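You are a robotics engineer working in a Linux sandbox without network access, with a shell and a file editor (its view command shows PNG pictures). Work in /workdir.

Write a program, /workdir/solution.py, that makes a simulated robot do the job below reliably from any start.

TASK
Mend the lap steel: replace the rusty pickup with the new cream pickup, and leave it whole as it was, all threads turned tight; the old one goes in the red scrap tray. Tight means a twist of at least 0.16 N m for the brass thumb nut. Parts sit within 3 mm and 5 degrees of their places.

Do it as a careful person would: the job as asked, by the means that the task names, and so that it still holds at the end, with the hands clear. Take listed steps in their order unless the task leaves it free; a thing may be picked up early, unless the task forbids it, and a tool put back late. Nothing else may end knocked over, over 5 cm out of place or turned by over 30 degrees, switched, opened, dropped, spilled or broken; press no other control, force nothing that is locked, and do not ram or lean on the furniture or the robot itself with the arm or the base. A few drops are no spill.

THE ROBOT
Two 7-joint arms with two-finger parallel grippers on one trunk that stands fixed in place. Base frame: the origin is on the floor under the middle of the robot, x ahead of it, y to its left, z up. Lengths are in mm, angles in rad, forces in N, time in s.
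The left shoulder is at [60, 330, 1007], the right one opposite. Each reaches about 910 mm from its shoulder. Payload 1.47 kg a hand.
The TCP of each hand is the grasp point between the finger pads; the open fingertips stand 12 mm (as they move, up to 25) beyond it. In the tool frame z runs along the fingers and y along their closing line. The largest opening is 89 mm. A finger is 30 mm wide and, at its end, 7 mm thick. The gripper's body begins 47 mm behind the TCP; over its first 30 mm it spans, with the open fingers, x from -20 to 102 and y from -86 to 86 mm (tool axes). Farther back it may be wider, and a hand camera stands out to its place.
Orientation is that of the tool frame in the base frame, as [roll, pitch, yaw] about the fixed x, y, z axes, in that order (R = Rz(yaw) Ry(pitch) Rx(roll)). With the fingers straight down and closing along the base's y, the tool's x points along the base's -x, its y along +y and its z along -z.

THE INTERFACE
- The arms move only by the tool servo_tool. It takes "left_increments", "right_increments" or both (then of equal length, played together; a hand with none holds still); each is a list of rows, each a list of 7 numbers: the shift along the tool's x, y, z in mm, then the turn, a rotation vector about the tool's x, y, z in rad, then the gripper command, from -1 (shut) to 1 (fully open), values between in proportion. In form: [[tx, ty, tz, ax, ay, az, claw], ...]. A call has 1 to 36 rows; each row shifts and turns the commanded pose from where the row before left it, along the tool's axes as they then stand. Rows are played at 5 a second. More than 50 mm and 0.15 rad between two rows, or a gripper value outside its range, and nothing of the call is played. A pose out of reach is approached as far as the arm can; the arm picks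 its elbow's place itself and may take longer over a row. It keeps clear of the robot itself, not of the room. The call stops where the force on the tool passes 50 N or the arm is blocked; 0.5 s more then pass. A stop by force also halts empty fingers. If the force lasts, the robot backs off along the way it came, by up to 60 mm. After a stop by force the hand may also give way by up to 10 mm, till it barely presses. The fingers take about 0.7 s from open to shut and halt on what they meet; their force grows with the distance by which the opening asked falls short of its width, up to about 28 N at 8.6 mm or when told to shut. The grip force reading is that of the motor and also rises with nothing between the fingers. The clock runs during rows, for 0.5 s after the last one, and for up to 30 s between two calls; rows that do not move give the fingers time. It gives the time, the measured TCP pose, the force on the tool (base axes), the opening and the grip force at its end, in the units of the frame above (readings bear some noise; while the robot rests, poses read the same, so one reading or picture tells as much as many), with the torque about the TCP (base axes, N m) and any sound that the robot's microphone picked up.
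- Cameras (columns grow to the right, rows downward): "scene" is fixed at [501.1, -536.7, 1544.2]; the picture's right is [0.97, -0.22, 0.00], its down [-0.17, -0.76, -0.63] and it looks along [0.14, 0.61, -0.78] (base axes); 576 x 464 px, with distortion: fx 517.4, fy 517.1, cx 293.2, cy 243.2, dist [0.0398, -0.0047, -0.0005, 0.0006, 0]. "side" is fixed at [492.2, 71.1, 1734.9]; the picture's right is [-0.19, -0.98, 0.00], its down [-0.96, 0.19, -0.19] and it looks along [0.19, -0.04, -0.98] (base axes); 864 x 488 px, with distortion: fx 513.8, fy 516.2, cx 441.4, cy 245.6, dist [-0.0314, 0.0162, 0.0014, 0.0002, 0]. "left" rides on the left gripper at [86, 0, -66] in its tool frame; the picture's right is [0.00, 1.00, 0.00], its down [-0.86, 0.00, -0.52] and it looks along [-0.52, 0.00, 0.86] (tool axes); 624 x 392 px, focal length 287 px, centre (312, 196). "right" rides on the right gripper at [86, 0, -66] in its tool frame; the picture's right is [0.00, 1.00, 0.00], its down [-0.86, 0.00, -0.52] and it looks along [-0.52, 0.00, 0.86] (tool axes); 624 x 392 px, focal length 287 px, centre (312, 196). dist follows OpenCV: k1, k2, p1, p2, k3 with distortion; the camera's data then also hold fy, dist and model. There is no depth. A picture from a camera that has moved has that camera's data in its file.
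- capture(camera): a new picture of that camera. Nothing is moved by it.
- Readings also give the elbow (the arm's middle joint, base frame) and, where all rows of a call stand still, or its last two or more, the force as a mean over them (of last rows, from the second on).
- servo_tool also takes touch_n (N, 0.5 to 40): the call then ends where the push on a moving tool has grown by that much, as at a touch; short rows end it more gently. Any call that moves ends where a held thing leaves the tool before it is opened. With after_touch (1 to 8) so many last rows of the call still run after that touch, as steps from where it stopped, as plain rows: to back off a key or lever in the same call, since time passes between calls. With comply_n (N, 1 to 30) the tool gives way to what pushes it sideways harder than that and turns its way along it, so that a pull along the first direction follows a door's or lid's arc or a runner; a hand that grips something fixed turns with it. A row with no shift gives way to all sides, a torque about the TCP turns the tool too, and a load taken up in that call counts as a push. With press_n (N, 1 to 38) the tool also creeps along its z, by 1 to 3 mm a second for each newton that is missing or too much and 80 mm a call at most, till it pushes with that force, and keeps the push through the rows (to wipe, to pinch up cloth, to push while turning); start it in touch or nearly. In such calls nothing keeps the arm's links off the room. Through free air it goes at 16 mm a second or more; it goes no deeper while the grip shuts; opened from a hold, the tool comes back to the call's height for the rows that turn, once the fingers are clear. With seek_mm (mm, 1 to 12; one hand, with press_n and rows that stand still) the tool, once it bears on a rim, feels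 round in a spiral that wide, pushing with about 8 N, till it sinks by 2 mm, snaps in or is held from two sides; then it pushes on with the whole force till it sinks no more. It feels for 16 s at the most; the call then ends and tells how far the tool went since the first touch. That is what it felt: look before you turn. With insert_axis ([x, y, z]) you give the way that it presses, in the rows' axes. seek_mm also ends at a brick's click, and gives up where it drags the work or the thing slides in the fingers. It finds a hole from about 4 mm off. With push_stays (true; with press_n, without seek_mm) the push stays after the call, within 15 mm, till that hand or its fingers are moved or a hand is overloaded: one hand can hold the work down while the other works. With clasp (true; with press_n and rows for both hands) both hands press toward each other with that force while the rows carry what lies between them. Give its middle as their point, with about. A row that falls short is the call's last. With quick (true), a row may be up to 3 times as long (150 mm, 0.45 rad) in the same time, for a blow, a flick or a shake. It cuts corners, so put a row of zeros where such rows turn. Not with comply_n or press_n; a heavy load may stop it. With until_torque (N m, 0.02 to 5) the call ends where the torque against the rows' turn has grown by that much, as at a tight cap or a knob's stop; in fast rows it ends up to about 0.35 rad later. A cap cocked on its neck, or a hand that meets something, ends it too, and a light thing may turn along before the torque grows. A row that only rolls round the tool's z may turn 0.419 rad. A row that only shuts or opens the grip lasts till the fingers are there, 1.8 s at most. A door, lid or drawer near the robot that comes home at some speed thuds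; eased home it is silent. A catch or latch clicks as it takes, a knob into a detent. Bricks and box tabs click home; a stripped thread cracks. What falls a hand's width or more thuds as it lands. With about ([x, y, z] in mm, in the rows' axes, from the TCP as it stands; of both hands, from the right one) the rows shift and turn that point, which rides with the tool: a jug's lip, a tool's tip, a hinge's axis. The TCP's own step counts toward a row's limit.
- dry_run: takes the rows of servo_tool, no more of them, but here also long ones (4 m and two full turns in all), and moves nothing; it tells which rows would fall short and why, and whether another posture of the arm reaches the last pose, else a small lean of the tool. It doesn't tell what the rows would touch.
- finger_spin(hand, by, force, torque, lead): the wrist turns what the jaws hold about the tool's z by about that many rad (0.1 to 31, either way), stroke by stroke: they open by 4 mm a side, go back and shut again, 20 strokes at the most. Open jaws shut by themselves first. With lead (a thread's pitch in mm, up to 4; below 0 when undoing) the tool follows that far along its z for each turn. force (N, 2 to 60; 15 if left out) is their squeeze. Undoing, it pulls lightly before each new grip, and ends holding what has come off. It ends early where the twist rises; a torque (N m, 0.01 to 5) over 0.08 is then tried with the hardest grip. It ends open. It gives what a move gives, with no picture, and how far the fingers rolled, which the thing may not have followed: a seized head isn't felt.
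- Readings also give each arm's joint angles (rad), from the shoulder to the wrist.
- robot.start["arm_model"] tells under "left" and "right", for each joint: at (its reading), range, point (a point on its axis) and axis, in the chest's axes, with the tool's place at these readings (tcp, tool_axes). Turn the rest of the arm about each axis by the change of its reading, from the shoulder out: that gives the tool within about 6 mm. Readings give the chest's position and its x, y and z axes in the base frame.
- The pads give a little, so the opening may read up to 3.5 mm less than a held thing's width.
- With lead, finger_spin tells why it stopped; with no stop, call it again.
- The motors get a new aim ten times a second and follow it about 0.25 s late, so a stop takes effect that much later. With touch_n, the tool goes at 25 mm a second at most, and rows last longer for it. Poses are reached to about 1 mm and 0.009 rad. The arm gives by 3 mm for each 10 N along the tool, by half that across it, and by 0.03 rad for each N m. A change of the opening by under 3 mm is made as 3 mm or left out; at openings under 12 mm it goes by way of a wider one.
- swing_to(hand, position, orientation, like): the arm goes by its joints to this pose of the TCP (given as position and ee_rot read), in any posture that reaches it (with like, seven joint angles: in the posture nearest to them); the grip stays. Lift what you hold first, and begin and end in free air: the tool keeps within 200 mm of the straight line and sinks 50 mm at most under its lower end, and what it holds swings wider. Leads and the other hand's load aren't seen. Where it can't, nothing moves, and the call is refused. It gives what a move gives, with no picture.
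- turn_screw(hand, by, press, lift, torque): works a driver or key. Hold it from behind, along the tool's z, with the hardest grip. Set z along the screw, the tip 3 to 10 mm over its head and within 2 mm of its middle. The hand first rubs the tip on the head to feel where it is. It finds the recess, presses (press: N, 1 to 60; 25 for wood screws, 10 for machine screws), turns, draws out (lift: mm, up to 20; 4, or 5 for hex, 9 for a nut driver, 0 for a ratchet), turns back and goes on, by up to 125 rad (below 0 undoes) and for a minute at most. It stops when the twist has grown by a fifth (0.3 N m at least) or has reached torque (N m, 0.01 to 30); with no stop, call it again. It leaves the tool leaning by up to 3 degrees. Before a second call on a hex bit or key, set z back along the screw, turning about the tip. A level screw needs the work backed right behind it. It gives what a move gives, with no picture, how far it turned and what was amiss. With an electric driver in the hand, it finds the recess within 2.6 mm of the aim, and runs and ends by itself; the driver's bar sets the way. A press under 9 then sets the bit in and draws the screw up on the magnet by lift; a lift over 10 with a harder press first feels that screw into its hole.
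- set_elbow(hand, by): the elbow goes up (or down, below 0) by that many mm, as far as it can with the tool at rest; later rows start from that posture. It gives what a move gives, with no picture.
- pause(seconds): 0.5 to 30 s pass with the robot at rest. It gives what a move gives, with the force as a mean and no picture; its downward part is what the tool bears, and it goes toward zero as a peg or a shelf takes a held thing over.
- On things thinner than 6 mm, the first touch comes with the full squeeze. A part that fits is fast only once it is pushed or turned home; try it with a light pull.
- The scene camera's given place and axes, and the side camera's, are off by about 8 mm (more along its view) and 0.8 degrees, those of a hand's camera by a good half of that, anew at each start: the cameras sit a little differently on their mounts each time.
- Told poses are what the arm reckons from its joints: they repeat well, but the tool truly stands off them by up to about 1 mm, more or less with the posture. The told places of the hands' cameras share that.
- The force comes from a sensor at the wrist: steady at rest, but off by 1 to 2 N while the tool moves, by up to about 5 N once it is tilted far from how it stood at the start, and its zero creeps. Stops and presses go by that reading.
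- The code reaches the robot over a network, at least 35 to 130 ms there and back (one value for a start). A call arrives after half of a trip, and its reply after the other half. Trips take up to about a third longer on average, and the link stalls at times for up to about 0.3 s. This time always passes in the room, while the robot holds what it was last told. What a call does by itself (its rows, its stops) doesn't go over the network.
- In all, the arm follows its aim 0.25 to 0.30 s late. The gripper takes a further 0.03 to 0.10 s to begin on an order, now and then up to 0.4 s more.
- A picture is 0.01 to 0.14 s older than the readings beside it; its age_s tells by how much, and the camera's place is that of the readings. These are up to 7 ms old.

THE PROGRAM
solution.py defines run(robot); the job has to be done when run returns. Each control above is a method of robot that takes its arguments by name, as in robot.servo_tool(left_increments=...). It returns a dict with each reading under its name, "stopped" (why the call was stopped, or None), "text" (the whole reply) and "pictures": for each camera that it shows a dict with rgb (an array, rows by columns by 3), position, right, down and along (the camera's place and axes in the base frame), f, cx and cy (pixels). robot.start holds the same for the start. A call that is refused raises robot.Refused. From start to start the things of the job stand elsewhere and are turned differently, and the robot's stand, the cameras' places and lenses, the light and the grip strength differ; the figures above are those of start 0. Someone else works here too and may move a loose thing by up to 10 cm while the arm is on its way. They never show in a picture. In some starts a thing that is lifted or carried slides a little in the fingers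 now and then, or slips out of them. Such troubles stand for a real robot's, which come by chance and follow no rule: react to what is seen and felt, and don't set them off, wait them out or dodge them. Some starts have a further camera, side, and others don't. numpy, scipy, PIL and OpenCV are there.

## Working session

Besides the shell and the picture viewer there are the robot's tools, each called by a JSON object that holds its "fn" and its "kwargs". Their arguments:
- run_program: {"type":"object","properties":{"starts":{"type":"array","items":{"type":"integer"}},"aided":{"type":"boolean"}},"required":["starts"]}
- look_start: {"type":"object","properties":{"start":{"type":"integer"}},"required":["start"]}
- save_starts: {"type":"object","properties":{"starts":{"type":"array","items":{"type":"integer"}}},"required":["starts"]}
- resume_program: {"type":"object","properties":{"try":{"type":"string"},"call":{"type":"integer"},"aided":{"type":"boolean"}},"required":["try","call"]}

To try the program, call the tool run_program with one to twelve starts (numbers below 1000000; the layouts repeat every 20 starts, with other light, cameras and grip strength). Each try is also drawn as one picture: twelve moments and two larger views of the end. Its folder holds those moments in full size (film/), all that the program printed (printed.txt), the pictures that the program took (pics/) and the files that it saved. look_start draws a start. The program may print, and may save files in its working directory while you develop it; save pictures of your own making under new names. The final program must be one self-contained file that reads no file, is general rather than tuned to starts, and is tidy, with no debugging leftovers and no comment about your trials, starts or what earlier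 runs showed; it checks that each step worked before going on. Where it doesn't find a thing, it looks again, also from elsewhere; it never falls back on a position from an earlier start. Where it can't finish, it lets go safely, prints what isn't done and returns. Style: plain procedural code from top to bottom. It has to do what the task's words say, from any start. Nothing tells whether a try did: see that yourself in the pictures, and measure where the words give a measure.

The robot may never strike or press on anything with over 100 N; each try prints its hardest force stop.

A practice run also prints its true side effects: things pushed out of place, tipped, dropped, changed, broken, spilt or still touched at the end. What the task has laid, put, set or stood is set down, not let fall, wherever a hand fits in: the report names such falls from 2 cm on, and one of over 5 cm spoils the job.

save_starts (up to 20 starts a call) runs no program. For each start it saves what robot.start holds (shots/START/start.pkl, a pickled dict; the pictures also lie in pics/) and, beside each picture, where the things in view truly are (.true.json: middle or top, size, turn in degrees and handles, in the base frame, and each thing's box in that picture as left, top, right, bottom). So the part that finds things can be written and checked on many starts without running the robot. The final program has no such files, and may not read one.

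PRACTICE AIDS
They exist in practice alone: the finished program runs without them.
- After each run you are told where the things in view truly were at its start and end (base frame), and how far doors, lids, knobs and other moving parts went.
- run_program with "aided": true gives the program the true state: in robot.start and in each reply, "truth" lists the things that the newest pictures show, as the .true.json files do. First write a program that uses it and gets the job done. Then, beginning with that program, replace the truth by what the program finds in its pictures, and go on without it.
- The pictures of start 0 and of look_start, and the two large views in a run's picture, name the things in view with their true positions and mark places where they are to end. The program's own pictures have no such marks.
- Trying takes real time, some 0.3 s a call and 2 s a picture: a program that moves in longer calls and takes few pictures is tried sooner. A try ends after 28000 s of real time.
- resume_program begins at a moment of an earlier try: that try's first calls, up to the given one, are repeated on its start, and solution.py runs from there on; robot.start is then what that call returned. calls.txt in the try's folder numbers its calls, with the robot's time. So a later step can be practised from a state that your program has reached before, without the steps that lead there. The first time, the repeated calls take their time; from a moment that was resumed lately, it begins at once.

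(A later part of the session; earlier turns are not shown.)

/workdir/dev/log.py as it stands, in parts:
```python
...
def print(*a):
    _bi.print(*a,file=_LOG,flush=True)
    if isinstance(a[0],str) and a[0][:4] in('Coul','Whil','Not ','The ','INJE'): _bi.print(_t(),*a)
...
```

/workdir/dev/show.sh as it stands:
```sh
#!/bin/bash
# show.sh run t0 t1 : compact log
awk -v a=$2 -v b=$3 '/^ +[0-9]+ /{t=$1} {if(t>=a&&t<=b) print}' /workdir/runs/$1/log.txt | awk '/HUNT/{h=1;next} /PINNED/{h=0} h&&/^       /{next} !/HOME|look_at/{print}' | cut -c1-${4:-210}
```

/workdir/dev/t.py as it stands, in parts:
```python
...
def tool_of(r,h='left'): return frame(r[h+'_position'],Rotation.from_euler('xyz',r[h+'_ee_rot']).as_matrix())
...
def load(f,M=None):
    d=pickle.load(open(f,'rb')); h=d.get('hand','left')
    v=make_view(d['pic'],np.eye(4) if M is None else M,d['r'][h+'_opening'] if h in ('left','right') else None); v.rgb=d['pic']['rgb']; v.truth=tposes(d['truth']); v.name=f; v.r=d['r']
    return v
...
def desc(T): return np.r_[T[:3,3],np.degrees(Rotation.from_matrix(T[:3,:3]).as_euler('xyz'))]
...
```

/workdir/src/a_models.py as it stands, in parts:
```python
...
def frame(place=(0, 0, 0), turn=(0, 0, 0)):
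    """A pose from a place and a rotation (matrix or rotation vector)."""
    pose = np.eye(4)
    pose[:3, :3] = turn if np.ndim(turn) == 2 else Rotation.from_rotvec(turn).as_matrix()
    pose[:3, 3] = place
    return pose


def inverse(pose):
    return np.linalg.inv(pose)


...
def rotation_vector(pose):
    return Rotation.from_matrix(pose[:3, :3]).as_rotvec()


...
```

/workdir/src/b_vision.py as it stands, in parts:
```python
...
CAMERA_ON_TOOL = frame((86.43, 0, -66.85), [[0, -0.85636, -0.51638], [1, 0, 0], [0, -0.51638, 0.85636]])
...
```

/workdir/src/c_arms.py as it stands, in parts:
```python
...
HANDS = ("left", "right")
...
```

```bash
cd /workdir; cat > /tmp/x.py <<'EOF'
exec(open('/workdir/dev/t.py').read())
import glob,os
for run in sorted(glob.glob('runs/04[689]_*')+glob.glob('runs/052_*')):
    out={}
    for f in sorted(glob.glob(run+'/p*.pkl'))[:9]:
        d=pickle.load(open(f,'rb')); h=d['hand']; p=d['pic']
        if h in HANDS:
            told=frame(p['position'],np.array([p[k] for k in('right','down','along')]).T)
            out[h]=np.r_[desc(inverse(CAMERA_ON_TOOL)@inverse(tool_of(d['r'],h))@told),(inverse(tool_of(d['r'],h))@told)[:3,3],p['f']]
    print(run[5:],*[out[h] for h in out])
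EOF
python3 /tmp/x.py | cut -c1-200; grep -c "lead': -1.*too hard" runs/0[45]*/log.txt | grep -v ":0"
```

```text
046_start220 [  0.12  -0.78   0.79   0.02   0.05   0.03  86.69   0.12 -65.77 287.3 ] [ -0.21   0.33  -0.21   0.01   0.07   0.1   86.26  -0.21 -67.2  287.3 ]
046_start221 [ -0.19  -0.3    0.34  -0.1    0.09   0.12  86.51  -0.19 -66.4  287.3 ] [ -0.27   0.3    0.32  -0.11   0.     0.03  86.01  -0.27 -66.73 287.3 ]
046_start222 [  0.79  -0.25   0.46  -0.01   0.09   0.03  86.4    0.79 -66.33 287.3 ] [ -0.2   -0.07  -0.54  -0.01  -0.06   0.1   86.77  -0.2  -67.27 287.3 ]
046_start223 [  0.71   0.1    0.32  -0.07   0.08   0.06  86.18   0.71 -66.63 287.3 ] [  0.16  -0.26  -0.68  -0.07  -0.02   0.09  87.     0.16 -67.3  287.3 ]
046_start224 [  0.35   0.06   0.38  -0.14  -0.08   0.06  86.19   0.35 -66.56 287.3 ] [  0.37   0.12  -0.25  -0.     0.03  -0.06  86.46   0.37 -67.13 287.3 ]
046_start225 [  0.34  -0.09  -0.2   -0.11   0.05   0.01  86.61   0.34 -66.97 287.3 ] [  0.04  -0.35   0.16  -0.15  -0.05  -0.    86.65   0.04 -66.53 287.3 ]
046_start226 [ -0.62  -0.14   0.03   0.     0.02   0.06  86.53  -0.62 -66.76 287.3 ] [  0.79   0.8   -0.29   0.02   0.04   0.23  85.89   0.79 -67.52 287.3 ]
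046_start227 [ -0.3   -0.26   0.75   0.03   0.02   0.05  86.27  -0.3  -66.07 287.3 ] [  0.05   0.29  -0.23  -0.08  -0.02   0.04  86.3    0.05 -67.2  287.3 ]
048_start228 [ -0.91   0.03  -0.19  -0.13  -0.01  -0.04  86.5   -0.91 -67.03 287.3 ] [  0.06   0.49  -0.38  -0.01   0.03  -0.06  86.21   0.06 -67.43 287.3 ]
048_start229 [ -0.04  -0.16   0.31   0.03  -0.06   0.06  86.4   -0.04 -66.5  287.3 ] [ -0.14  -0.02  -0.19   0.04  -0.04   0.11  86.55  -0.14 -67.   287.3 ]
048_start230 [ -0.53   0.31   0.19  -0.03   0.11   0.02  86.07  -0.53 -66.84 287.3 ] [  0.4    0.26  -0.14  -0.07   0.01   0.09  86.28   0.4  -67.1  287.3 ]
048_start231 [ -0.05  -0.13   0.56  -0.06   0.04   0.04  86.25  -0.05 -66.3  287.3 ] [  0.18   0.01  -0.45  -0.05   0.04   0.08  86.65   0.18 -67.24 287.3 ]
048_start232 [ -0.44  -0.49  -0.05  -0.14   0.12  -0.03  86.87  -0.44 -66.64 287.3 ] [ -0.21   0.4   -0.28  -0.06  -0.02  -0.06  86.23  -0.21 -67.3  287.3 ]
048_start233 [  0.84  -0.26  -0.1   -0.05  -0.04   0.06  86.71   0.84 -66.8  287.3 ] [ -0.04  -0.3   -0.27  -0.08  -0.02   0.13  86.83  -0.04 -66.93 287.3 ]
048_start234 [ -0.1   -0.74  -0.5    0.01  -0.     0.05  87.32  -0.1  -66.9  287.3 ] [ -0.31   0.14  -0.03   0.03  -0.02   0.07  86.32  -0.31 -66.95 287.3 ]
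048_start235 [ -1.13   0.65  -0.17   0.05   0.05  -0.14  85.96  -1.13 -67.33 287.3 ] [  0.16   0.32   0.22  -0.05   0.09  -0.02  86.04   0.16 -66.83 287.3 ]
048_start236 [  0.58  -0.67   0.47  -0.1    0.12   0.12  86.76   0.58 -66.1  287.3 ] [ -0.27  -0.14  -0.03  -0.12  -0.05   0.09  86.57  -0.27 -66.8  287.3 ]
048_start237 [  0.65   0.2    0.26  -0.09   0.11   0.01  86.12   0.65 -66.73 287.3 ] [  0.21  -0.43  -0.47  -0.18   0.04   0.01  87.04   0.21 -67.03 287.3 ]
048_start238 [ -0.43   0.32   0.29  -0.01   0.02   0.11  86.01  -0.43 -66.77 287.3 ] [  0.53   0.09  -0.47  -0.07  -0.07   0.16  86.6    0.53 -67.3  287.3 ]
048_start239 [  0.34   0.02   0.54  -0.04   0.04   0.07  86.13   0.34 -66.4  287.3 ] [ -0.01  -0.5   -0.48  -0.07  -0.03   0.07  87.1   -0.01 -67.   287.3 ]
049_start230 [  0.15  -0.12   1.04  -0.04   0.1    0.01  86.     0.15 -65.9  287.3 ] [  0.32   0.03   0.15  -0.11   0.06   0.04  86.33   0.32 -66.73 287.3 ]
049_start233 [  1.24  -0.39   0.36  -0.01  -0.     0.09  86.58   1.24 -66.34 287.3 ] [ -0.46  -0.29  -1.17   0.01   0.07   0.01  87.28  -0.46 -67.7  287.3 ]
049_start240 [  0.33   0.59   0.3   -0.     0.05   0.    85.78   0.33 -66.9  287.3 ] [  0.45  -0.12  -0.03  -0.03   0.09   0.03  86.55   0.45 -66.81 287.3 ]
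049_start241 [  0.42   0.12   0.41  -0.05  -0.05   0.06  86.12   0.42 -66.56 287.3 ] [  0.29  -0.69   0.34  -0.04  -0.     0.03  86.84   0.29 -66.2  287.3 ]
049_start242 [ -0.15  -0.14   1.36   0.02   0.07   0.12  85.84  -0.15 -65.61 287.3 ] [  0.34   0.    -0.01  -0.08  -0.04   0.14  86.43   0.34 -66.86 287.3 ]
049_start243 [ -0.83  -0.02   0.16  -0.13  -0.04   0.04  86.36  -0.83 -66.7  287.3 ] [  0.11   0.21   0.25  -0.09  -0.09   0.1   86.12   0.11 -66.74 287.3 ]
049_start244 [ -0.21   0.25   0.22   0.02  -0.03  -0.03  86.1   -0.21 -66.79 287.3 ] [  0.6    0.2    0.15   0.04  -0.03   0.08  86.18   0.6  -66.83 287.3 ]
049_start245 [ -0.14  -0.45  -0.33  -0.04  -0.16  -0.09  86.98  -0.14 -66.9  287.3 ] [ -0.45  -0.19  -0.32   0.12  -0.1   -0.02  86.76  -0.45 -67.03 287.3 ]
049_start246 [ -0.16   0.2    0.5   -0.05  -0.14  -0.05  86.    -0.16 -66.53 287.3 ] [  0.37  -0.17  -0.09   0.03  -0.14  -0.    86.62   0.37 -66.84 287.3 ]
049_start247 [ -0.46   0.05   0.62  -0.11   0.12  -0.03  86.06  -0.46 -66.34 287.3 ] [  0.62   0.27   0.07  -0.09  -0.03   0.01  86.16   0.62 -66.93 287.3 ]
052_start248 [  0.96   0.1    1.34  -0.12  -0.02  -0.01  85.65   0.96 -65.76 287.3 ] [  0.61  -0.09   0.12  -0.02  -0.11   0.14  86.45   0.61 -66.7  287.3 ]
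052_start249 [  0.24  -0.45   0.02  -0.02   0.06  -0.1   86.81   0.24 -66.6  287.3 ] [  0.1   -3.39  -0.82  -0.01   0.03  -0.03  89.76   0.1  -65.8  287.3 ]
052_start250 [  0.73  -0.15   0.25  -0.11   0.04  -0.02  86.43   0.73 -66.56 287.3 ] [ -0.06  -0.12  -0.6   -0.04  -0.08   0.12  86.84  -0.06 -67.3  287.3 ]
052_start251 [  0.19  -0.43  -0.46  -0.04  -0.07  -0.    87.03   0.19 -67.03 287.3 ] [ -0.39  -0.28   0.07  -0.07   0.     0.04  86.64  -0.39 -66.65 287.3 ]
052_start252 [  0.41   0.71   0.2   -0.04   0.04  -0.11  85.71   0.41 -67.04 287.3 ] [  0.44  -0.21  -0.24  -0.07  -0.01   0.02  86.73   0.44 -66.94 287.3 ]
052_start253 [  0.37   0.09   0.35   0.04  -0.    -0.05  86.17   0.37 -66.6  287.3 ] [ -0.4    0.21  -0.45   0.06   0.09  -0.01  86.49  -0.4  -67.34 287.3 ]
052_start254 [  0.2   -1.22   0.4   -0.09   0.06  -0.01  87.27   0.2  -65.87 287.3 ] [ -0.23  -0.41   0.4   -0.16  -0.01   0.    86.58  -0.23 -66.3  287.3 ]
052_start255 [ -0.05  -0.15   0.9   -0.15   0.06   0.02  86.1   -0.05 -66.   287.3 ] [  0.23  -0.2    0.14  -0.14  -0.05  -0.01  86.53   0.23 -66.63 287.3 ]
052_start256 [  0.2   -0.67  -0.05  -0.    -0.09  -0.06  87.03   0.2  -66.55 287.3 ] [ -0.23  -0.08  -0.1    0.02   0.     0.02  86.55  -0.23 -66.9  287.3 ]
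052_start257 [  0.8    0.02  -0.32  -0.02   0.01  -0.03  86.58   0.8  -67.13 287.3 ] [ -0.05  -0.19  -0.06  -0.03   0.    -0.06  86.63  -0.05 -66.8  287.3 ]
052_start258 [  0.41  -0.45   0.75  -0.01   0.13  -0.02  86.43   0.41 -65.97 287.3 ] [ -0.11   0.23   0.03  -0.04   0.01  -0.02  86.21  -0.11 -66.95 287.3 ]
052_start259 [  0.03  -0.33   0.59   0.02   0.08   0.19  86.41   0.03 -66.17 287.3 ] [  0.08   0.39  -0.22  -0.08   0.06   0.2   86.21   0.08 -67.24 287.3 ]
runs/046_start223/log.txt:2
runs/046_start224/log.txt:1
runs/049_start246/log.txt:1
runs/052_start256/log.txt:2
```

```bash
cd /workdir; dev/show.sh 052_start249 0 360 200 | grep -v SQUARE | head -90
```

```text
    0 STEP find the guitar
       fit tray [ 594.9 -203.   740.4   -0.    -0.    89.8] moved 9.0 sup 1.00 merit 120 marks -1.00 col 0.85 | true [595.0, -200.0, 740.0] -90.0 0
       fit tray [ 598.1 -201.9  741.1    0.1   -0.6   89.9] moved 3.5 sup 0.96 merit 244 marks -1.00 col 0.91 | true [595.0, -200.0, 740.0] -90.0 0
       fit tray [ 593.7 -203.7  741.     0.    -0.    89.9] moved 1.5 sup 1.00 merit 240 marks -1.00 col 0.86 | true [595.0, -200.0, 740.0] -90.0 0
       fit tray [ 591.9 -201.6  742.2   -0.3   -0.    89.9] moved 3.7 sup 0.93 merit 225 marks -1.00 col 0.89 | true [595.0, -200.0, 740.0] -90.0 0
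   46 MOUNT [-3.4 -2.   0.8] [-1.3  2.8  1.4] tray [ 594.8 -200.9  740.     0.    -0.    89.8] cost 5
       fit guitar [744.6 205.8 781.9  -0.    0.   -0.2] moved 7.7 sup 0.72 merit 265 marks 0.93 col 0.50 
       fit guitar [744.8 197.5 773.5  -0.1  -0.   -0.2] moved 8.6 sup 0.98 merit 565 marks 0.99 col 0.56 
       fit guitar [735.7 202.1 769.9  -0.4   0.   -0.1] moved 10.8 sup 0.97 merit 551 marks 0.95 col 0.67 
       fit guitar [743.2 197.8 771.4  -0.1   0.1  -0.2] moved 2.7 sup 0.97 merit 640 marks 0.94 col 0.73 
       fit guitar [736.2 195.1 769.2  -0.2   0.1  -0.2] moved 9.9 sup 0.97 merit 425 marks 0.99 col 0.78 
   68 MOUNT [ 1.4  9.6 -8.9] [ 0.3 -1.8 -2. ] guitar [735.2 198.4 782.   -0.    0.   -0.1] cost 19
   68 STEP take the nut off
   71 LOOK 9 left approach
       fit guitar [735.3 197.9 782.7   0.1  -0.1  -0.2] moved 0.8 sup 0.96 merit 452 marks 0.87 col 0.69 
   74 LOOK 10 left centre_on_nut
       fit guitar [734.8 198.5 781.8   0.   -0.1  -0.2] moved 1.2 sup 0.99 merit 465 marks 0.96 col 0.70 
       fit nut [670.7 198.6 783.9  -0.1  -0.1  -0.2] moved 0.6 sup 0.91 merit 66 marks -1.00 col 0.76 | true [671.0, 200.0, 784.0] -90.0 0
  142 SPIN {'by': -31.0, 'lead': -1} [ 669.9  198.9  835.3 -179.5   -0.1  167.8] -15.708 op 35.7 None
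  142 LOOK 11 left centre_on_nut
       fit guitar [735.  198.3 781.3   0.1  -0.1  -0.1] moved 0.6 sup 0.92 merit 380 marks 0.95 col 0.90 
       fit nut [671.2 198.4 785.5  -0.1  -0.1  -0.1] moved 0.4 sup 0.99 merit 78 marks -1.00 col 0.86 | true [671.0, 200.0, 786.0] 89.0 0
  219 SPIN {'by': -26.24196188558601, 'lead': -1} [ 670.8  199.   837.8 -179.2   -0.1  167.9] -15.708 op 35.7 None
  219 LOOK 12 left centre_on_nut
       fit guitar [734.7 198.5 781.4   0.   -0.1  -0.1] moved 0.4 sup 0.92 merit 387 marks 0.97 col 0.90 
       fit nut [670.9 198.6 788.2  -0.2  -0.2  -0.1] moved 0.2 sup 0.96 merit 75 marks -1.00 col 0.86 | true [671.0, 200.0, 789.0] -91.0 0
  265 SPIN {'by': -9.729890454055846, 'lead': -1} [ 671.1  199.5  843.7 -179.3   -0.1  157.8] -9.25 op 23.5 it has come off its thread and is still held
  267 LOOK 13 left lift
       fit nut [669.  200.  811.1   0.6   0.2 157.8] moved 4.7 sup 0.79 merit 28 marks -1.00 col 0.86 | true [671.0, 201.0, 809.0] 79.0 0
       fit nut [671.9 198.7 807.6   0.2   0.  157.8] moved 4.4 sup 1.00 merit 47 marks -1.00 col 0.89 | true [671.0, 201.0, 809.0] 79.0 0
INJECT nut [622.6 231.8 780.2  -0.4   0.4  71.9]
Could not yet take the nut off: the nut slipped from the fingers.
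  288 PINNED nut (array([580.5, 318. , 750.9]), np.float64(84.0)) ([580.0, 319.0, 751.0], 84)
  288 ANYGRIP nut [593.6 331.  749.1 -84.2   0.  134.9] left [ 568.   305.5  769.3 -180.    17.2 -135.1] 24 0.4s
  297 LOOK 17 left approach
       fit nut [594.6 331.5 749.  -84.2   0.  134.9] moved 1.1 sup 1.00 merit 61 marks -1.00 col 0.81 | true [580.0, 319.0, 732.0] -36.0 84
  302 set_jaws left [569. 306. 769.] F [0.3 0.1 0. ] M [-0.02, -0.01, -0.02] op 23.5 27.4 j [-0.766, 0.443, -1.62] 
  304 LOOK 18 left lift
       fit nut [592.4 330.  764.  -82.    0.  135. ] moved 3.3 sup 0.86 merit 27 marks -1.00 col 0.84 | true [580.0, 319.0, 747.0] -36.0 84
       fit nut [594.5 332.  761.9 -81.4   0.  134.9] moved 3.0 sup 0.92 merit 30 marks -1.00 col 0.87 | true [580.0, 319.0, 747.0] -36.0 84
  309 carry left [579.3 281.8 820.2] F [ 2.5 -1.4 -1. ] M [0.02, 0.13, -0.39] op 23.5 27.8 j [0.564, 1.22, -2.267] 
  309 LOOK 19 left put_on_table
       fit nut [577.3 266.  783.7   0.7   0.1 173.4] moved 0.9 sup 0.97 merit 34 marks -1.00 col 0.52 | true [577.0, 267.0, 781.0] 49.0 2
       fit nut [577.2 265.3 781.3  -0.1   0.3 173.4] moved 3.5 sup 1.00 merit 36 marks -1.00 col 0.53 | true [577.0, 267.0, 781.0] 49.0 2
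  316 lower left [579.3 282.9 778.4] F [ 2.6 -1.2  0. ] M [0.01, 0.11, -0.36] op 23.5 27.5 j [0.538, 1.18, -2.306] stopped in row 12 (left hand): the force on the tool changed
  316 LOWER nut gap -0.3 aside [0.1 0.8]
  318 set_jaws left [579.3 282.8 778.4] F [ 2.4 -1.1 -0.2] M [0.03, 0.12, -0.37] op 41.1 0.0 j [0.538, 1.18, -2.306] 
  319 LOOK 20 left release
       fit nut [577.5 266.7 740.    0.    0.  173.2] moved 4.0 sup 1.00 merit 59 marks -1.00 col 0.75 | true [577.0, 269.0, 740.0] 49.0 0
  319 STEP take the hand rest off
  326 LOOK 21 left approach
       fit guitar [734.7 199.  781.8  -0.1  -0.1  -0.1] moved 0.6 sup 0.99 merit 660 marks 0.99 col 0.70 
  331 set_jaws left [734.3 198.8 815.4] F [0.4 0.3 0.2] M [-0.03, 0.11, -0.02] op 35.7 27.8 j [-0.042, 1.03, 0.211] 
  333 LOOK 22 left lift
       fit hand rest [734.2 199.1 796.4  -0.2  -0.3  -0.1] moved 3.7 sup 0.98 merit 178 marks 0.78 col 0.96 | true [735.0, 200.0, 796.0] -90.0 0
       fit hand rest [734.1 199.1 795.9  -0.1  -0.2  -0.1] moved 3.6 sup 0.98 merit 179 marks 0.89 col 0.96 | true [735.0, 200.0, 796.0] -90.0 0
  338 carry left [738.  114.9 823.1] F [ 0.1  0.1 -0.6] M [-0.02, 0.01, -0.01] op 35.7 27.6 j [-0.052, 1.154, 0.328] 
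  338 LOOK 23 left put_into
       fit hand rest [738.1 114.7 789.5  -0.1  -0.2  -0.2] moved 0.3 sup 0.96 merit 172 marks 0.67 col 0.91 | true [739.0, 116.0, 790.0] -90.0 0
       fit hand rest [738.1 114.7 789.6  -0.1  -0.2  -0.2] moved 0.3 sup 0.95 merit 167 marks 0.67 col 0.91 | true [739.0, 116.0, 790.0] -90.0 0
       fit guitar [734.4 199.  781.6  -0.1  -0.   -0.1] moved 0.3 sup 0.98 merit 457 marks 0.99 col 0.77 
  341 lower left [737.5 114.7 815.6] F [0.6 0.4 0.5] M [-0.03, -0.05, 0.01] op 35.7 27.6 j [-0.052, 1.129, 0.33] stopped in row 8 (left hand): the force on the tool changed 
  341 LOWER hand rest gap 2.2 aside [ 0.3 -0.3]
  343 set_jaws left [737.3 115.6 815.5] F [0.2 0.  0. ] M [-0.01, 0.03, -0.02] op 52.7 0.1 j [-0.049, 1.145, 0.325] 
  344 LOOK 24 left release
       fit hand rest [737.9 114.9 782.4  -0.1  -0.4  -0.2] moved 3.7 sup 0.97 merit 212 marks 0.88 col 0.94 | true [738.0, 116.0, 782.0] -90.0 0
  344 STEP put the old pickup in the tray
  344 ANYGRIP old pickup [734.4 199.  771.6  -0.1  -0.   -0.1] left [734.4 199.  808.2 179.9   0.   -0.1] 24 0.1s
  348 LOOK 25 left approach
       fit guitar [734.8 199.2 781.3  -0.1  -0.   -0.1] moved 0.5 sup 0.98 merit 579 marks 0.99 col 0.71 
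  353 set_jaws left [734.5 199.2 807.7] F [ 0.1 -0.5  0.4] M [-0.01, 0.0, 0.0] op 24.1 27.9 j [-0.03, 1.115, 0.202] 
  355 LOOK 26 left lift
       fit old pickup [735.6 200.2 786.7  -0.1  -0.8  -0.2] moved 4.0 sup 0.96 merit 115 marks 1.00 col 0.95 | true [735.0, 201.0, 786.0] -90.0 0
       NO  old pickup [733.9 199.9 791.1  -0.1  11.2   0.3] moved 8.6 sup 0.58 merit 21 marks 0.34 col -1.00 | true [735.0, 201.0, 786.0] -90.0 0
  357 carry left [737.3 171.6 824. ] F [ 0.1  0.1 -0.7] M [-0.02, 0.02, -0.01] op 24.1 27.8 j [-0.031, 1.19, 0.241] 
INJECT old pickup [717.  172.2 791.4  -0.1  -0.8  -0.3]
Could not yet put the old pickup in the tray: the old pickup slipped from the fingers.
```

```bash
cd /workdir; cat > /tmp/x.py <<'EOF'
exec(open('/workdir/dev/t.py').read())
import glob,os
def vec(T): return np.r_[T[:3,3],rotation_vector(T@inverse(CAMERA_ON_TOOL))*1000]
for run in sorted(glob.glob('runs/049_*')+glob.glob('runs/052_*')):
    out={'left':[],'right':[]}
    for f in sorted(glob.glob(run+'/p*.pkl')):
        d=pickle.load(open(f,'rb')); h=d['hand']; p=d['pic']
        if h in HANDS:
            told=frame(p['position'],np.array([p[k] for k in('right','down','along')]).T)
            out[h].append(vec(inverse(tool_of(d['r'],h))@told))
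    print(run[5:],*['| %s n%d %s sd %s'%(h[0],len(out[h]),np.mean(out[h],0),np.std(out[h],0)[:3].round(1)) for h in out])
print()
for s in sorted(glob.glob('shots/*/start.pkl'),key=lambda s:int(s.split('/')[1])):
    d=pickle.load(open(s,'rb')); o=[]
    for h in HANDS:
        p=d['pictures'][h]; told=frame(p['position'],np.array([p[k] for k in('right','down','along')]).T)
        o.append(vec(inverse(tool_of(d,h))@told))
    print(s.split('/')[1],*o)
EOF
python3 /tmp/x.py | cut -c1-230
```

```text
049_start230 | l n51 [ 86.4    0.13 -66.79  -0.09  -1.31   0.03] sd [0.4 0.3 0.3] | r n12 [ 86.77   0.1  -66.67  -0.16  -0.88  -0.08] sd [0.3 0.5 0.3]
049_start233 | l n48 [ 86.57  -0.08 -66.96  -0.39  -0.86   0.67] sd [0.3 0.3 0.3] | r n8 [ 86.3    0.07 -66.75  -0.23  -0.99   0.96] sd [0.1 0.7 0.3]
049_start240 | l n55 [ 86.65   0.07 -67.07  -0.54  -0.78  -1.4 ] sd [0.4 0.3 0.3] | r n8 [ 86.32  -0.46 -66.82  -0.28  -0.93  -1.22] sd [0.6 0.5 0.3]
049_start241 | l n40 [ 86.64   0.   -66.7   -0.39  -0.71   1.15] sd [0.2 0.2 0.3] | r n8 [ 86.37  -0.26 -66.74  -0.64  -0.51   1.1 ] sd [0.4 0.4 0.3]
049_start242 | l n35 [ 86.35   0.07 -66.78  -0.79  -0.92   0.53] sd [0.3 0.3 0.5] | r n8 [ 86.82  -0.19 -66.63  -1.36  -1.05   0.55] sd [0.4 0.5 0.6]
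049_start243 | l n68 [ 86.31   0.17 -67.06   0.08  -1.43   0.85] sd [0.4 0.4 0.3] | r n8 [ 86.82  -0.03 -66.91   0.39  -0.87   1.21] sd [0.3 0.7 0.2]
049_start244 | l n42 [ 86.43   0.19 -66.89  -0.05  -0.22  -0.  ] sd [0.2 0.3 0.3] | r n4 [ 86.6   -0.44 -66.81  -0.25   0.4   -0.42] sd [0.4 0.5 0.1]
049_start245 | l n37 [ 86.4   -0.1  -67.11   0.69   0.24   0.  ] sd [0.3 0.4 0.4] | r n4 [ 86.49   0.2  -66.83  -0.13   0.78  -0.19] sd [0.4 0.3 0.1]
049_start246 | l n45 [ 86.47   0.21 -66.76   0.39   0.56  -0.17] sd [0.3 0.2 0.3] | r n8 [ 86.41  -0.32 -66.6    0.07   0.19  -0.38] sd [0.4 0.4 0.2]
049_start247 | l n29 [ 86.44   0.1  -66.94   0.22  -1.14  -0.96] sd [0.3 0.3 0.3] | r n4 [ 86.58  -0.13 -66.55   0.19  -1.55  -0.86] sd [0.3 0.4 0.2]
052_start248 | l n59 [ 86.51   0.09 -66.64   0.47  -0.79   0.59] sd [0.3 0.2 0.4] | r n13 [ 86.39  -0.17 -66.75  -0.09  -0.79   0.42] sd [0.3 0.4 0.5]
052_start249 | l n111 [ 89.55  -0.27 -64.81  -0.09  -0.74  -1.26] sd [0.3 0.3 0.4] | r n8 [ 86.42   0.33 -66.56  -0.14  -0.65  -1.28] sd [0.6 0.2 0.2]
052_start250 | l n51 [ 86.59  -0.05 -66.84  -0.16  -1.12   0.29] sd [0.3 0.3 0.3] | r n8 [ 86.23  -0.01 -66.81   0.23  -1.55  -0.04] sd [0.2 0.5 0.3]
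052_start251 | l n36 [ 86.55  -0.16 -66.87   0.19  -1.03   0.42] sd [0.3 0.3 0.3] | r n16 [ 86.25   0.27 -66.71   0.71  -0.58   0.31] sd [0.4 0.4 0.3]
052_start252 | l n35 [ 86.62   0.13 -67.06   0.37  -1.18  -1.63] sd [0.3 0.3 0.4] | r n8 [ 86.13  -0.34 -66.84   0.65  -0.43  -1.35] sd [0.5 0.6 0.3]
052_start253 | l n50 [ 86.63  -0.03 -67.05  -0.71  -0.33  -0.21] sd [0.3 0.3 0.3] | r n4 [ 86.27  -0.06 -66.91  -0.28  -0.81  -0.21] sd [0.1 0.4 0.2]
052_start254 | l n44 [ 86.42  -0.16 -66.73  -0.25  -1.04  -0.43] sd [0.2 0.3 0.4] | r n4 [ 86.67  -0.01 -66.42   0.37  -1.32  -0.92] sd [0.4 0.3 0.4]
052_start255 | l n36 [ 86.35   0.12 -66.76   0.72  -1.25  -0.48] sd [0.3 0.3 0.4] | r n9 [ 86.59  -0.25 -66.5    0.97  -1.41  -0.41] sd [0.4 0.3 0.2]
052_start256 | l n57 [ 86.41  -0.16 -66.8   -0.27  -0.54  -0.08] sd [0.2 0.3 0.3] | r n8 [ 86.55   0.21 -66.53   0.41  -0.9   -0.07] sd [0.4 0.3 0.4]
052_start257 | l n55 [ 86.68  -0.07 -67.06  -0.21  -0.75  -1.39] sd [0.3 0.3 0.3] | r n8 [ 86.11   0.08 -67.     0.12  -0.92  -1.63] sd [0.2 0.5 0.1]
052_start258 | l n62 [ 86.39  -0.2  -66.93  -0.06  -0.84  -1.46] sd [0.3 0.3 0.2] | r n9 [ 86.48   0.34 -66.54  -0.68  -1.18  -1.63] sd [0.4 0.2 0.3]
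052_start259 | l n41 [ 86.27  -0.19 -67.15  -1.12  -1.07   1.29] sd [0.3 0.3 0.5] | r n8 [ 86.89   0.47 -66.64  -1.09  -1.49   1.49] sd [0.6 0.5 0.5]

0 [ 86.5   -0.19 -66.6   -1.21   1.17   0.14] [ 86.9    0.53 -66.8   -1.41   1.17   1.1 ]
1 [ 86.1   -0.44 -67.2    0.86   0.45   0.38] [ 86.97   0.75 -66.98   0.48   1.51   0.81]
2 [ 86.37   0.39 -66.97  -0.85   0.79   0.3 ] [ 86.3   -0.48 -66.9   -1.82   0.36   0.05]
3 [ 86.47  -0.01 -66.97  -0.38  -0.33   0.6 ] [ 86.4    0.12 -66.8   -0.61  -0.08  -0.53]
4 [ 87.    -0.08 -67.3    0.13  -0.22  -1.82] [ 86.1    0.31 -66.8   -0.36  -0.85   0.72]
5 [ 86.27  -0.11 -67.17  -0.18  -1.19  -0.31] [ 86.97   0.56 -66.87  -0.37  -1.05   0.85]
6 [ 87.    -0.08 -67.2    0.43  -0.22  -1.19] [ 85.8    0.47 -66.8    1.76  -1.16   0.29]
7 [ 86.53  -0.7  -67.03  -0.4   -1.46  -0.52] [ 87.1    0.43 -66.9   -1.38   0.    -1.35]
8 [ 86.8    0.1  -67.2    1.58  -0.49  -0.3 ] [ 85.8   -0.21 -66.7    1.47  -0.36  -0.39]
9 [ 86.7   -0.1  -67.2   -0.99  -1.93   0.48] [ 86.3    0.48 -66.8   -0.29  -1.62   0.94]
10 [ 86.27   0.11 -67.17  -1.01   0.12   2.25] [ 87.1   -0.31 -67.1    0.03   0.45   1.76]
11 [ 86.57   0.22 -66.65   2.39  -0.94  -1.79] [ 85.97  -0.68 -65.77   0.91   1.01  -1.39]
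12 [ 86.6    0.16 -67.1    0.79  -0.58  -2.55] [ 86.    -0.12 -66.7   -0.01  -0.27  -0.61]
13 [ 86.9   -0.5  -66.7   -0.37  -0.47   2.9 ] [ 86.9    0.63 -66.7    0.17  -1.44   2.09]
14 [ 86.9    0.13 -66.9    0.5   -0.85   0.61] [ 86.    -0.18 -66.8    0.99  -0.8    0.06]
15 [ 86.8    0.18 -67.3    1.57  -0.22   1.37] [ 85.9   -0.47 -66.9    1.    -0.85  -0.13]
16 [ 86.4    0.51 -67.    -2.02  -1.38   1.27] [ 86.5   -0.48 -66.8   -1.89  -1.3    0.58]
17 [ 86.    -0.02 -66.9    0.29  -2.16   0.02] [ 86.6    0.74 -67.     0.51  -1.97   1.1 ]
18 [ 86.3    0.3  -66.9    1.22  -2.83  -1.9 ] [ 86.6   -0.97 -66.4    1.46  -3.13  -2.42]
19 [ 86.73  -0.17 -67.03  -0.71   0.34   1.28] [ 86.3    0.52 -66.5   -0.62   1.31   1.27]
20 [ 86.07   0.19 -66.87   0.59   1.64   1.18] [ 86.8   -0.28 -67.    -0.28   0.67   1.19]
21 [ 86.2    0.26 -67.    -0.89  -2.02  -1.4 ] [ 86.7   -0.74 -67.1   -0.81  -1.61  -1.7 ]
22 [ 87.1    0.32 -67.3    0.44  -1.22  -0.81] [ 85.7   -0.4  -66.7    0.48  -1.13  -1.2 ]
23 [ 86.6    0.6  -67.    -1.    -1.16   1.69] [ 86.3   -0.68 -66.8   -0.49  -1.3    0.33]
24 [ 85.97  -0.08 -67.07   0.28   0.61   0.4 ] [ 86.9    0.4  -66.8    1.32  -0.13   0.83]
25 [ 86.5    0.18 -66.8    0.16  -0.58  -0.35] [ 85.8   -0.38 -67.    -0.75  -0.72  -1.15]
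26 [ 86.57  -0.27 -67.11  -0.59  -0.24  -0.56] [ 86.33   0.23 -66.83  -0.38  -0.69  -0.27]
27 [ 86.17  -0.06 -66.77   0.51  -3.74  -0.06] [ 86.73  -0.08 -66.63   0.52  -4.11  -0.52]
28 [ 86.17   0.19 -66.77  -0.41  -0.24  -1.67] [ 86.53  -0.53 -66.43  -0.6   -1.19  -1.02]
29 [ 86.07   0.   -66.77  -0.71  -1.27   0.27] [ 86.9    0.29 -66.7   -0.4   -2.11  -0.75]
30 [ 86.     0.03 -66.9   -1.6   -1.52   0.57] [ 87.2   -0.58 -66.6   -1.8   -1.52  -0.32]
31 [ 86.1   -0.08 -66.8   -1.19  -1.88  -0.41] [ 86.8    0.12 -66.8   -0.72  -1.97  -0.36]
32 [ 86.67   0.28 -66.85  -3.6   -1.58  -0.61] [ 86.2   -0.2  -66.7   -3.77  -0.63   1.25]
33 [ 86.7   -0.17 -67.     1.49  -0.86   0.91] [ 86.27   0.84 -66.67   0.23  -0.16   2.41]
34 [ 86.6    0.1  -67.1   -1.33  -0.27  -0.07] [ 85.93  -0.2  -66.43  -2.12  -0.61  -0.3 ]
35 [ 85.9   -0.42 -66.9   -0.73   0.36  -0.  ] [ 87.2    0.29 -67.    -0.5   -0.72   0.26]
36 [ 86.23  -0.36 -66.93   1.29  -1.19  -0.81] [ 86.2    0.51 -66.7    0.19  -0.55  -1.67]
37 [ 86.2   -0.4  -66.9    0.23  -0.99   0.59] [ 86.9   -0.08 -66.9    0.12  -1.08  -0.48]
38 [ 86.1    0.1  -67.1    0.42  -0.94   0.79] [ 87.07  -0.19 -66.77  -0.8   -0.6    1.5 ]
39 [ 86.2    0.24 -67.3    0.92  -1.52  -1.11] [ 86.7   -0.19 -66.8    0.56  -1.75   0.9 ]
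40 [ 86.6    0.19 -66.9    0.58  -0.58  -0.04] [ 86.2   -0.28 -66.7    0.51  -0.27   0.21]
41 [ 86.47  -0.03 -67.07   1.63  -0.7   -0.44] [ 86.8    0.   -66.7    2.    -1.03  -0.23]
42 [ 86.57  -0.11 -66.77   0.93  -1.63  -0.53] [ 86.     0.2  -66.5    0.35  -2.6    1.06]
43 [ 86.8    0.4  -67.     0.94  -1.57   0.29] [ 86.1   -0.13 -66.7    0.47  -2.69   0.94]
44 [ 86.5   -0.27 -66.9    1.47  -0.82   0.36] [ 86.53   0.59 -66.63  -1.38  -0.47   0.47]
45 [ 86.07   0.44 -67.07   0.49  -0.6    0.64] [ 86.3   -0.47 -66.7    0.51  -2.02   0.4 ]
46 [ 86.17   0.4  -67.17   1.15  -0.33  -0.29] [ 86.8   -0.51 -66.8    1.58  -1.88  -1.62]
47 [ 86.77   0.2  -66.57   0.42  -0.11   1.61] [ 86.1   -0.33 -66.9    1.57  -1.03   0.6 ]
48 [ 86.3   -0.39 -66.8   -1.79  -1.66   0.47] [ 86.57   0.37 -66.77  -0.6   -0.46   0.49]
49 [ 86.8    0.32 -66.9   -0.02  -2.02  -0.04] [ 85.9   -0.47 -67.1   -0.72  -1.88  -1.31]
50 [ 86.6    0.2  -66.9    1.55  -0.36   1.03] [ 86.47   0.42 -67.17   0.24   0.92   1.28]
51 [ 86.5   -0.18 -66.5    0.3   -1.3    0.22] [ 86.27   0.5  -66.67   2.31   0.45   0.39]
52 [ 86.27  -0.28 -66.87  -0.     0.12  -3.01] [ 86.8    0.39 -67.     1.52   0.09  -0.55]
53 [ 86.17   0.32 -67.11   0.41  -0.55  -0.18] [ 86.47  -0.5  -66.77   1.36  -0.47   1.09]
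54 [ 86.7   -0.3  -66.9    0.29  -2.02  -0.49] [ 86.6    0.77 -66.7    0.17  -2.02   0.39]
55 [ 86.1    0.29 -67.1    0.42  -1.61  -0.62] [ 86.5   -0.21 -66.7   -0.13  -1.35  -0.62]
56 [ 86.1    0.3  -66.8    2.21  -1.3    1.45] [ 86.87   0.16 -66.77   0.4   -0.74   0.85]
57 [ 86.6    0.12 -67.1    0.09  -1.66   2.29] [ 85.67  -0.   -66.91   1.48  -0.55   0.89]
58 [ 86.7   -0.27 -67.2    0.22  -0.36   0.85] [ 86.     0.69 -66.9    0.92  -0.13   1.41]
59 [ 86.1   -0.06 -66.9   -0.13  -2.16   0.63] [ 86.6    0.24 -66.4   -0.79  -2.96  -0.94]
```

```bash
cd /workdir; grep -h MOUNT runs/*/log.txt | grep guitar | awk '{print}' | python3 -c "
import sys,re,numpy as np
R=[]
for l in sys.stdin:
    m=re.findall(r'\[([^\]]*)\]',l); R.append([float(x) for x in (m[0]+' '+m[1]).split()])
R=np.unique(np.round(R,0),axis=0); n=np.linalg.norm(R[:,:3],axis=1); print(len(R),R.std(0)); print(R[np.argsort(-n)[:12]])"
```

```text
94 [2.80045993 2.57949658 5.38487058 4.56670544 4.58545193 3.44990995]
[[  1.  10.  -9.   0.  -2.  -2.]
 [  4.   4.  12.  -4.   0.  -3.]
 [  5.   3.  11.   6.   3.   1.]
 [  4.   2. -10.   7.   4.   8.]
 [ -3.   5.  -9.  -6.  -6.  -7.]
 [ -5.  -5.   8.   6.  11.   2.]
 [ -0.   2. -10.  -3.   3.  -1.]
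 [  8.   5.   3.   6.   4.   1.]
 [ -3.   1.   9.   7.  -4.   7.]
 [  3.  -1.   9.   6.   1.   1.]
 [ -0.   3.   9.  -2.   0.  -0.]
 [ -5.  -0.   8.  -1.   4.  -1.]]
```

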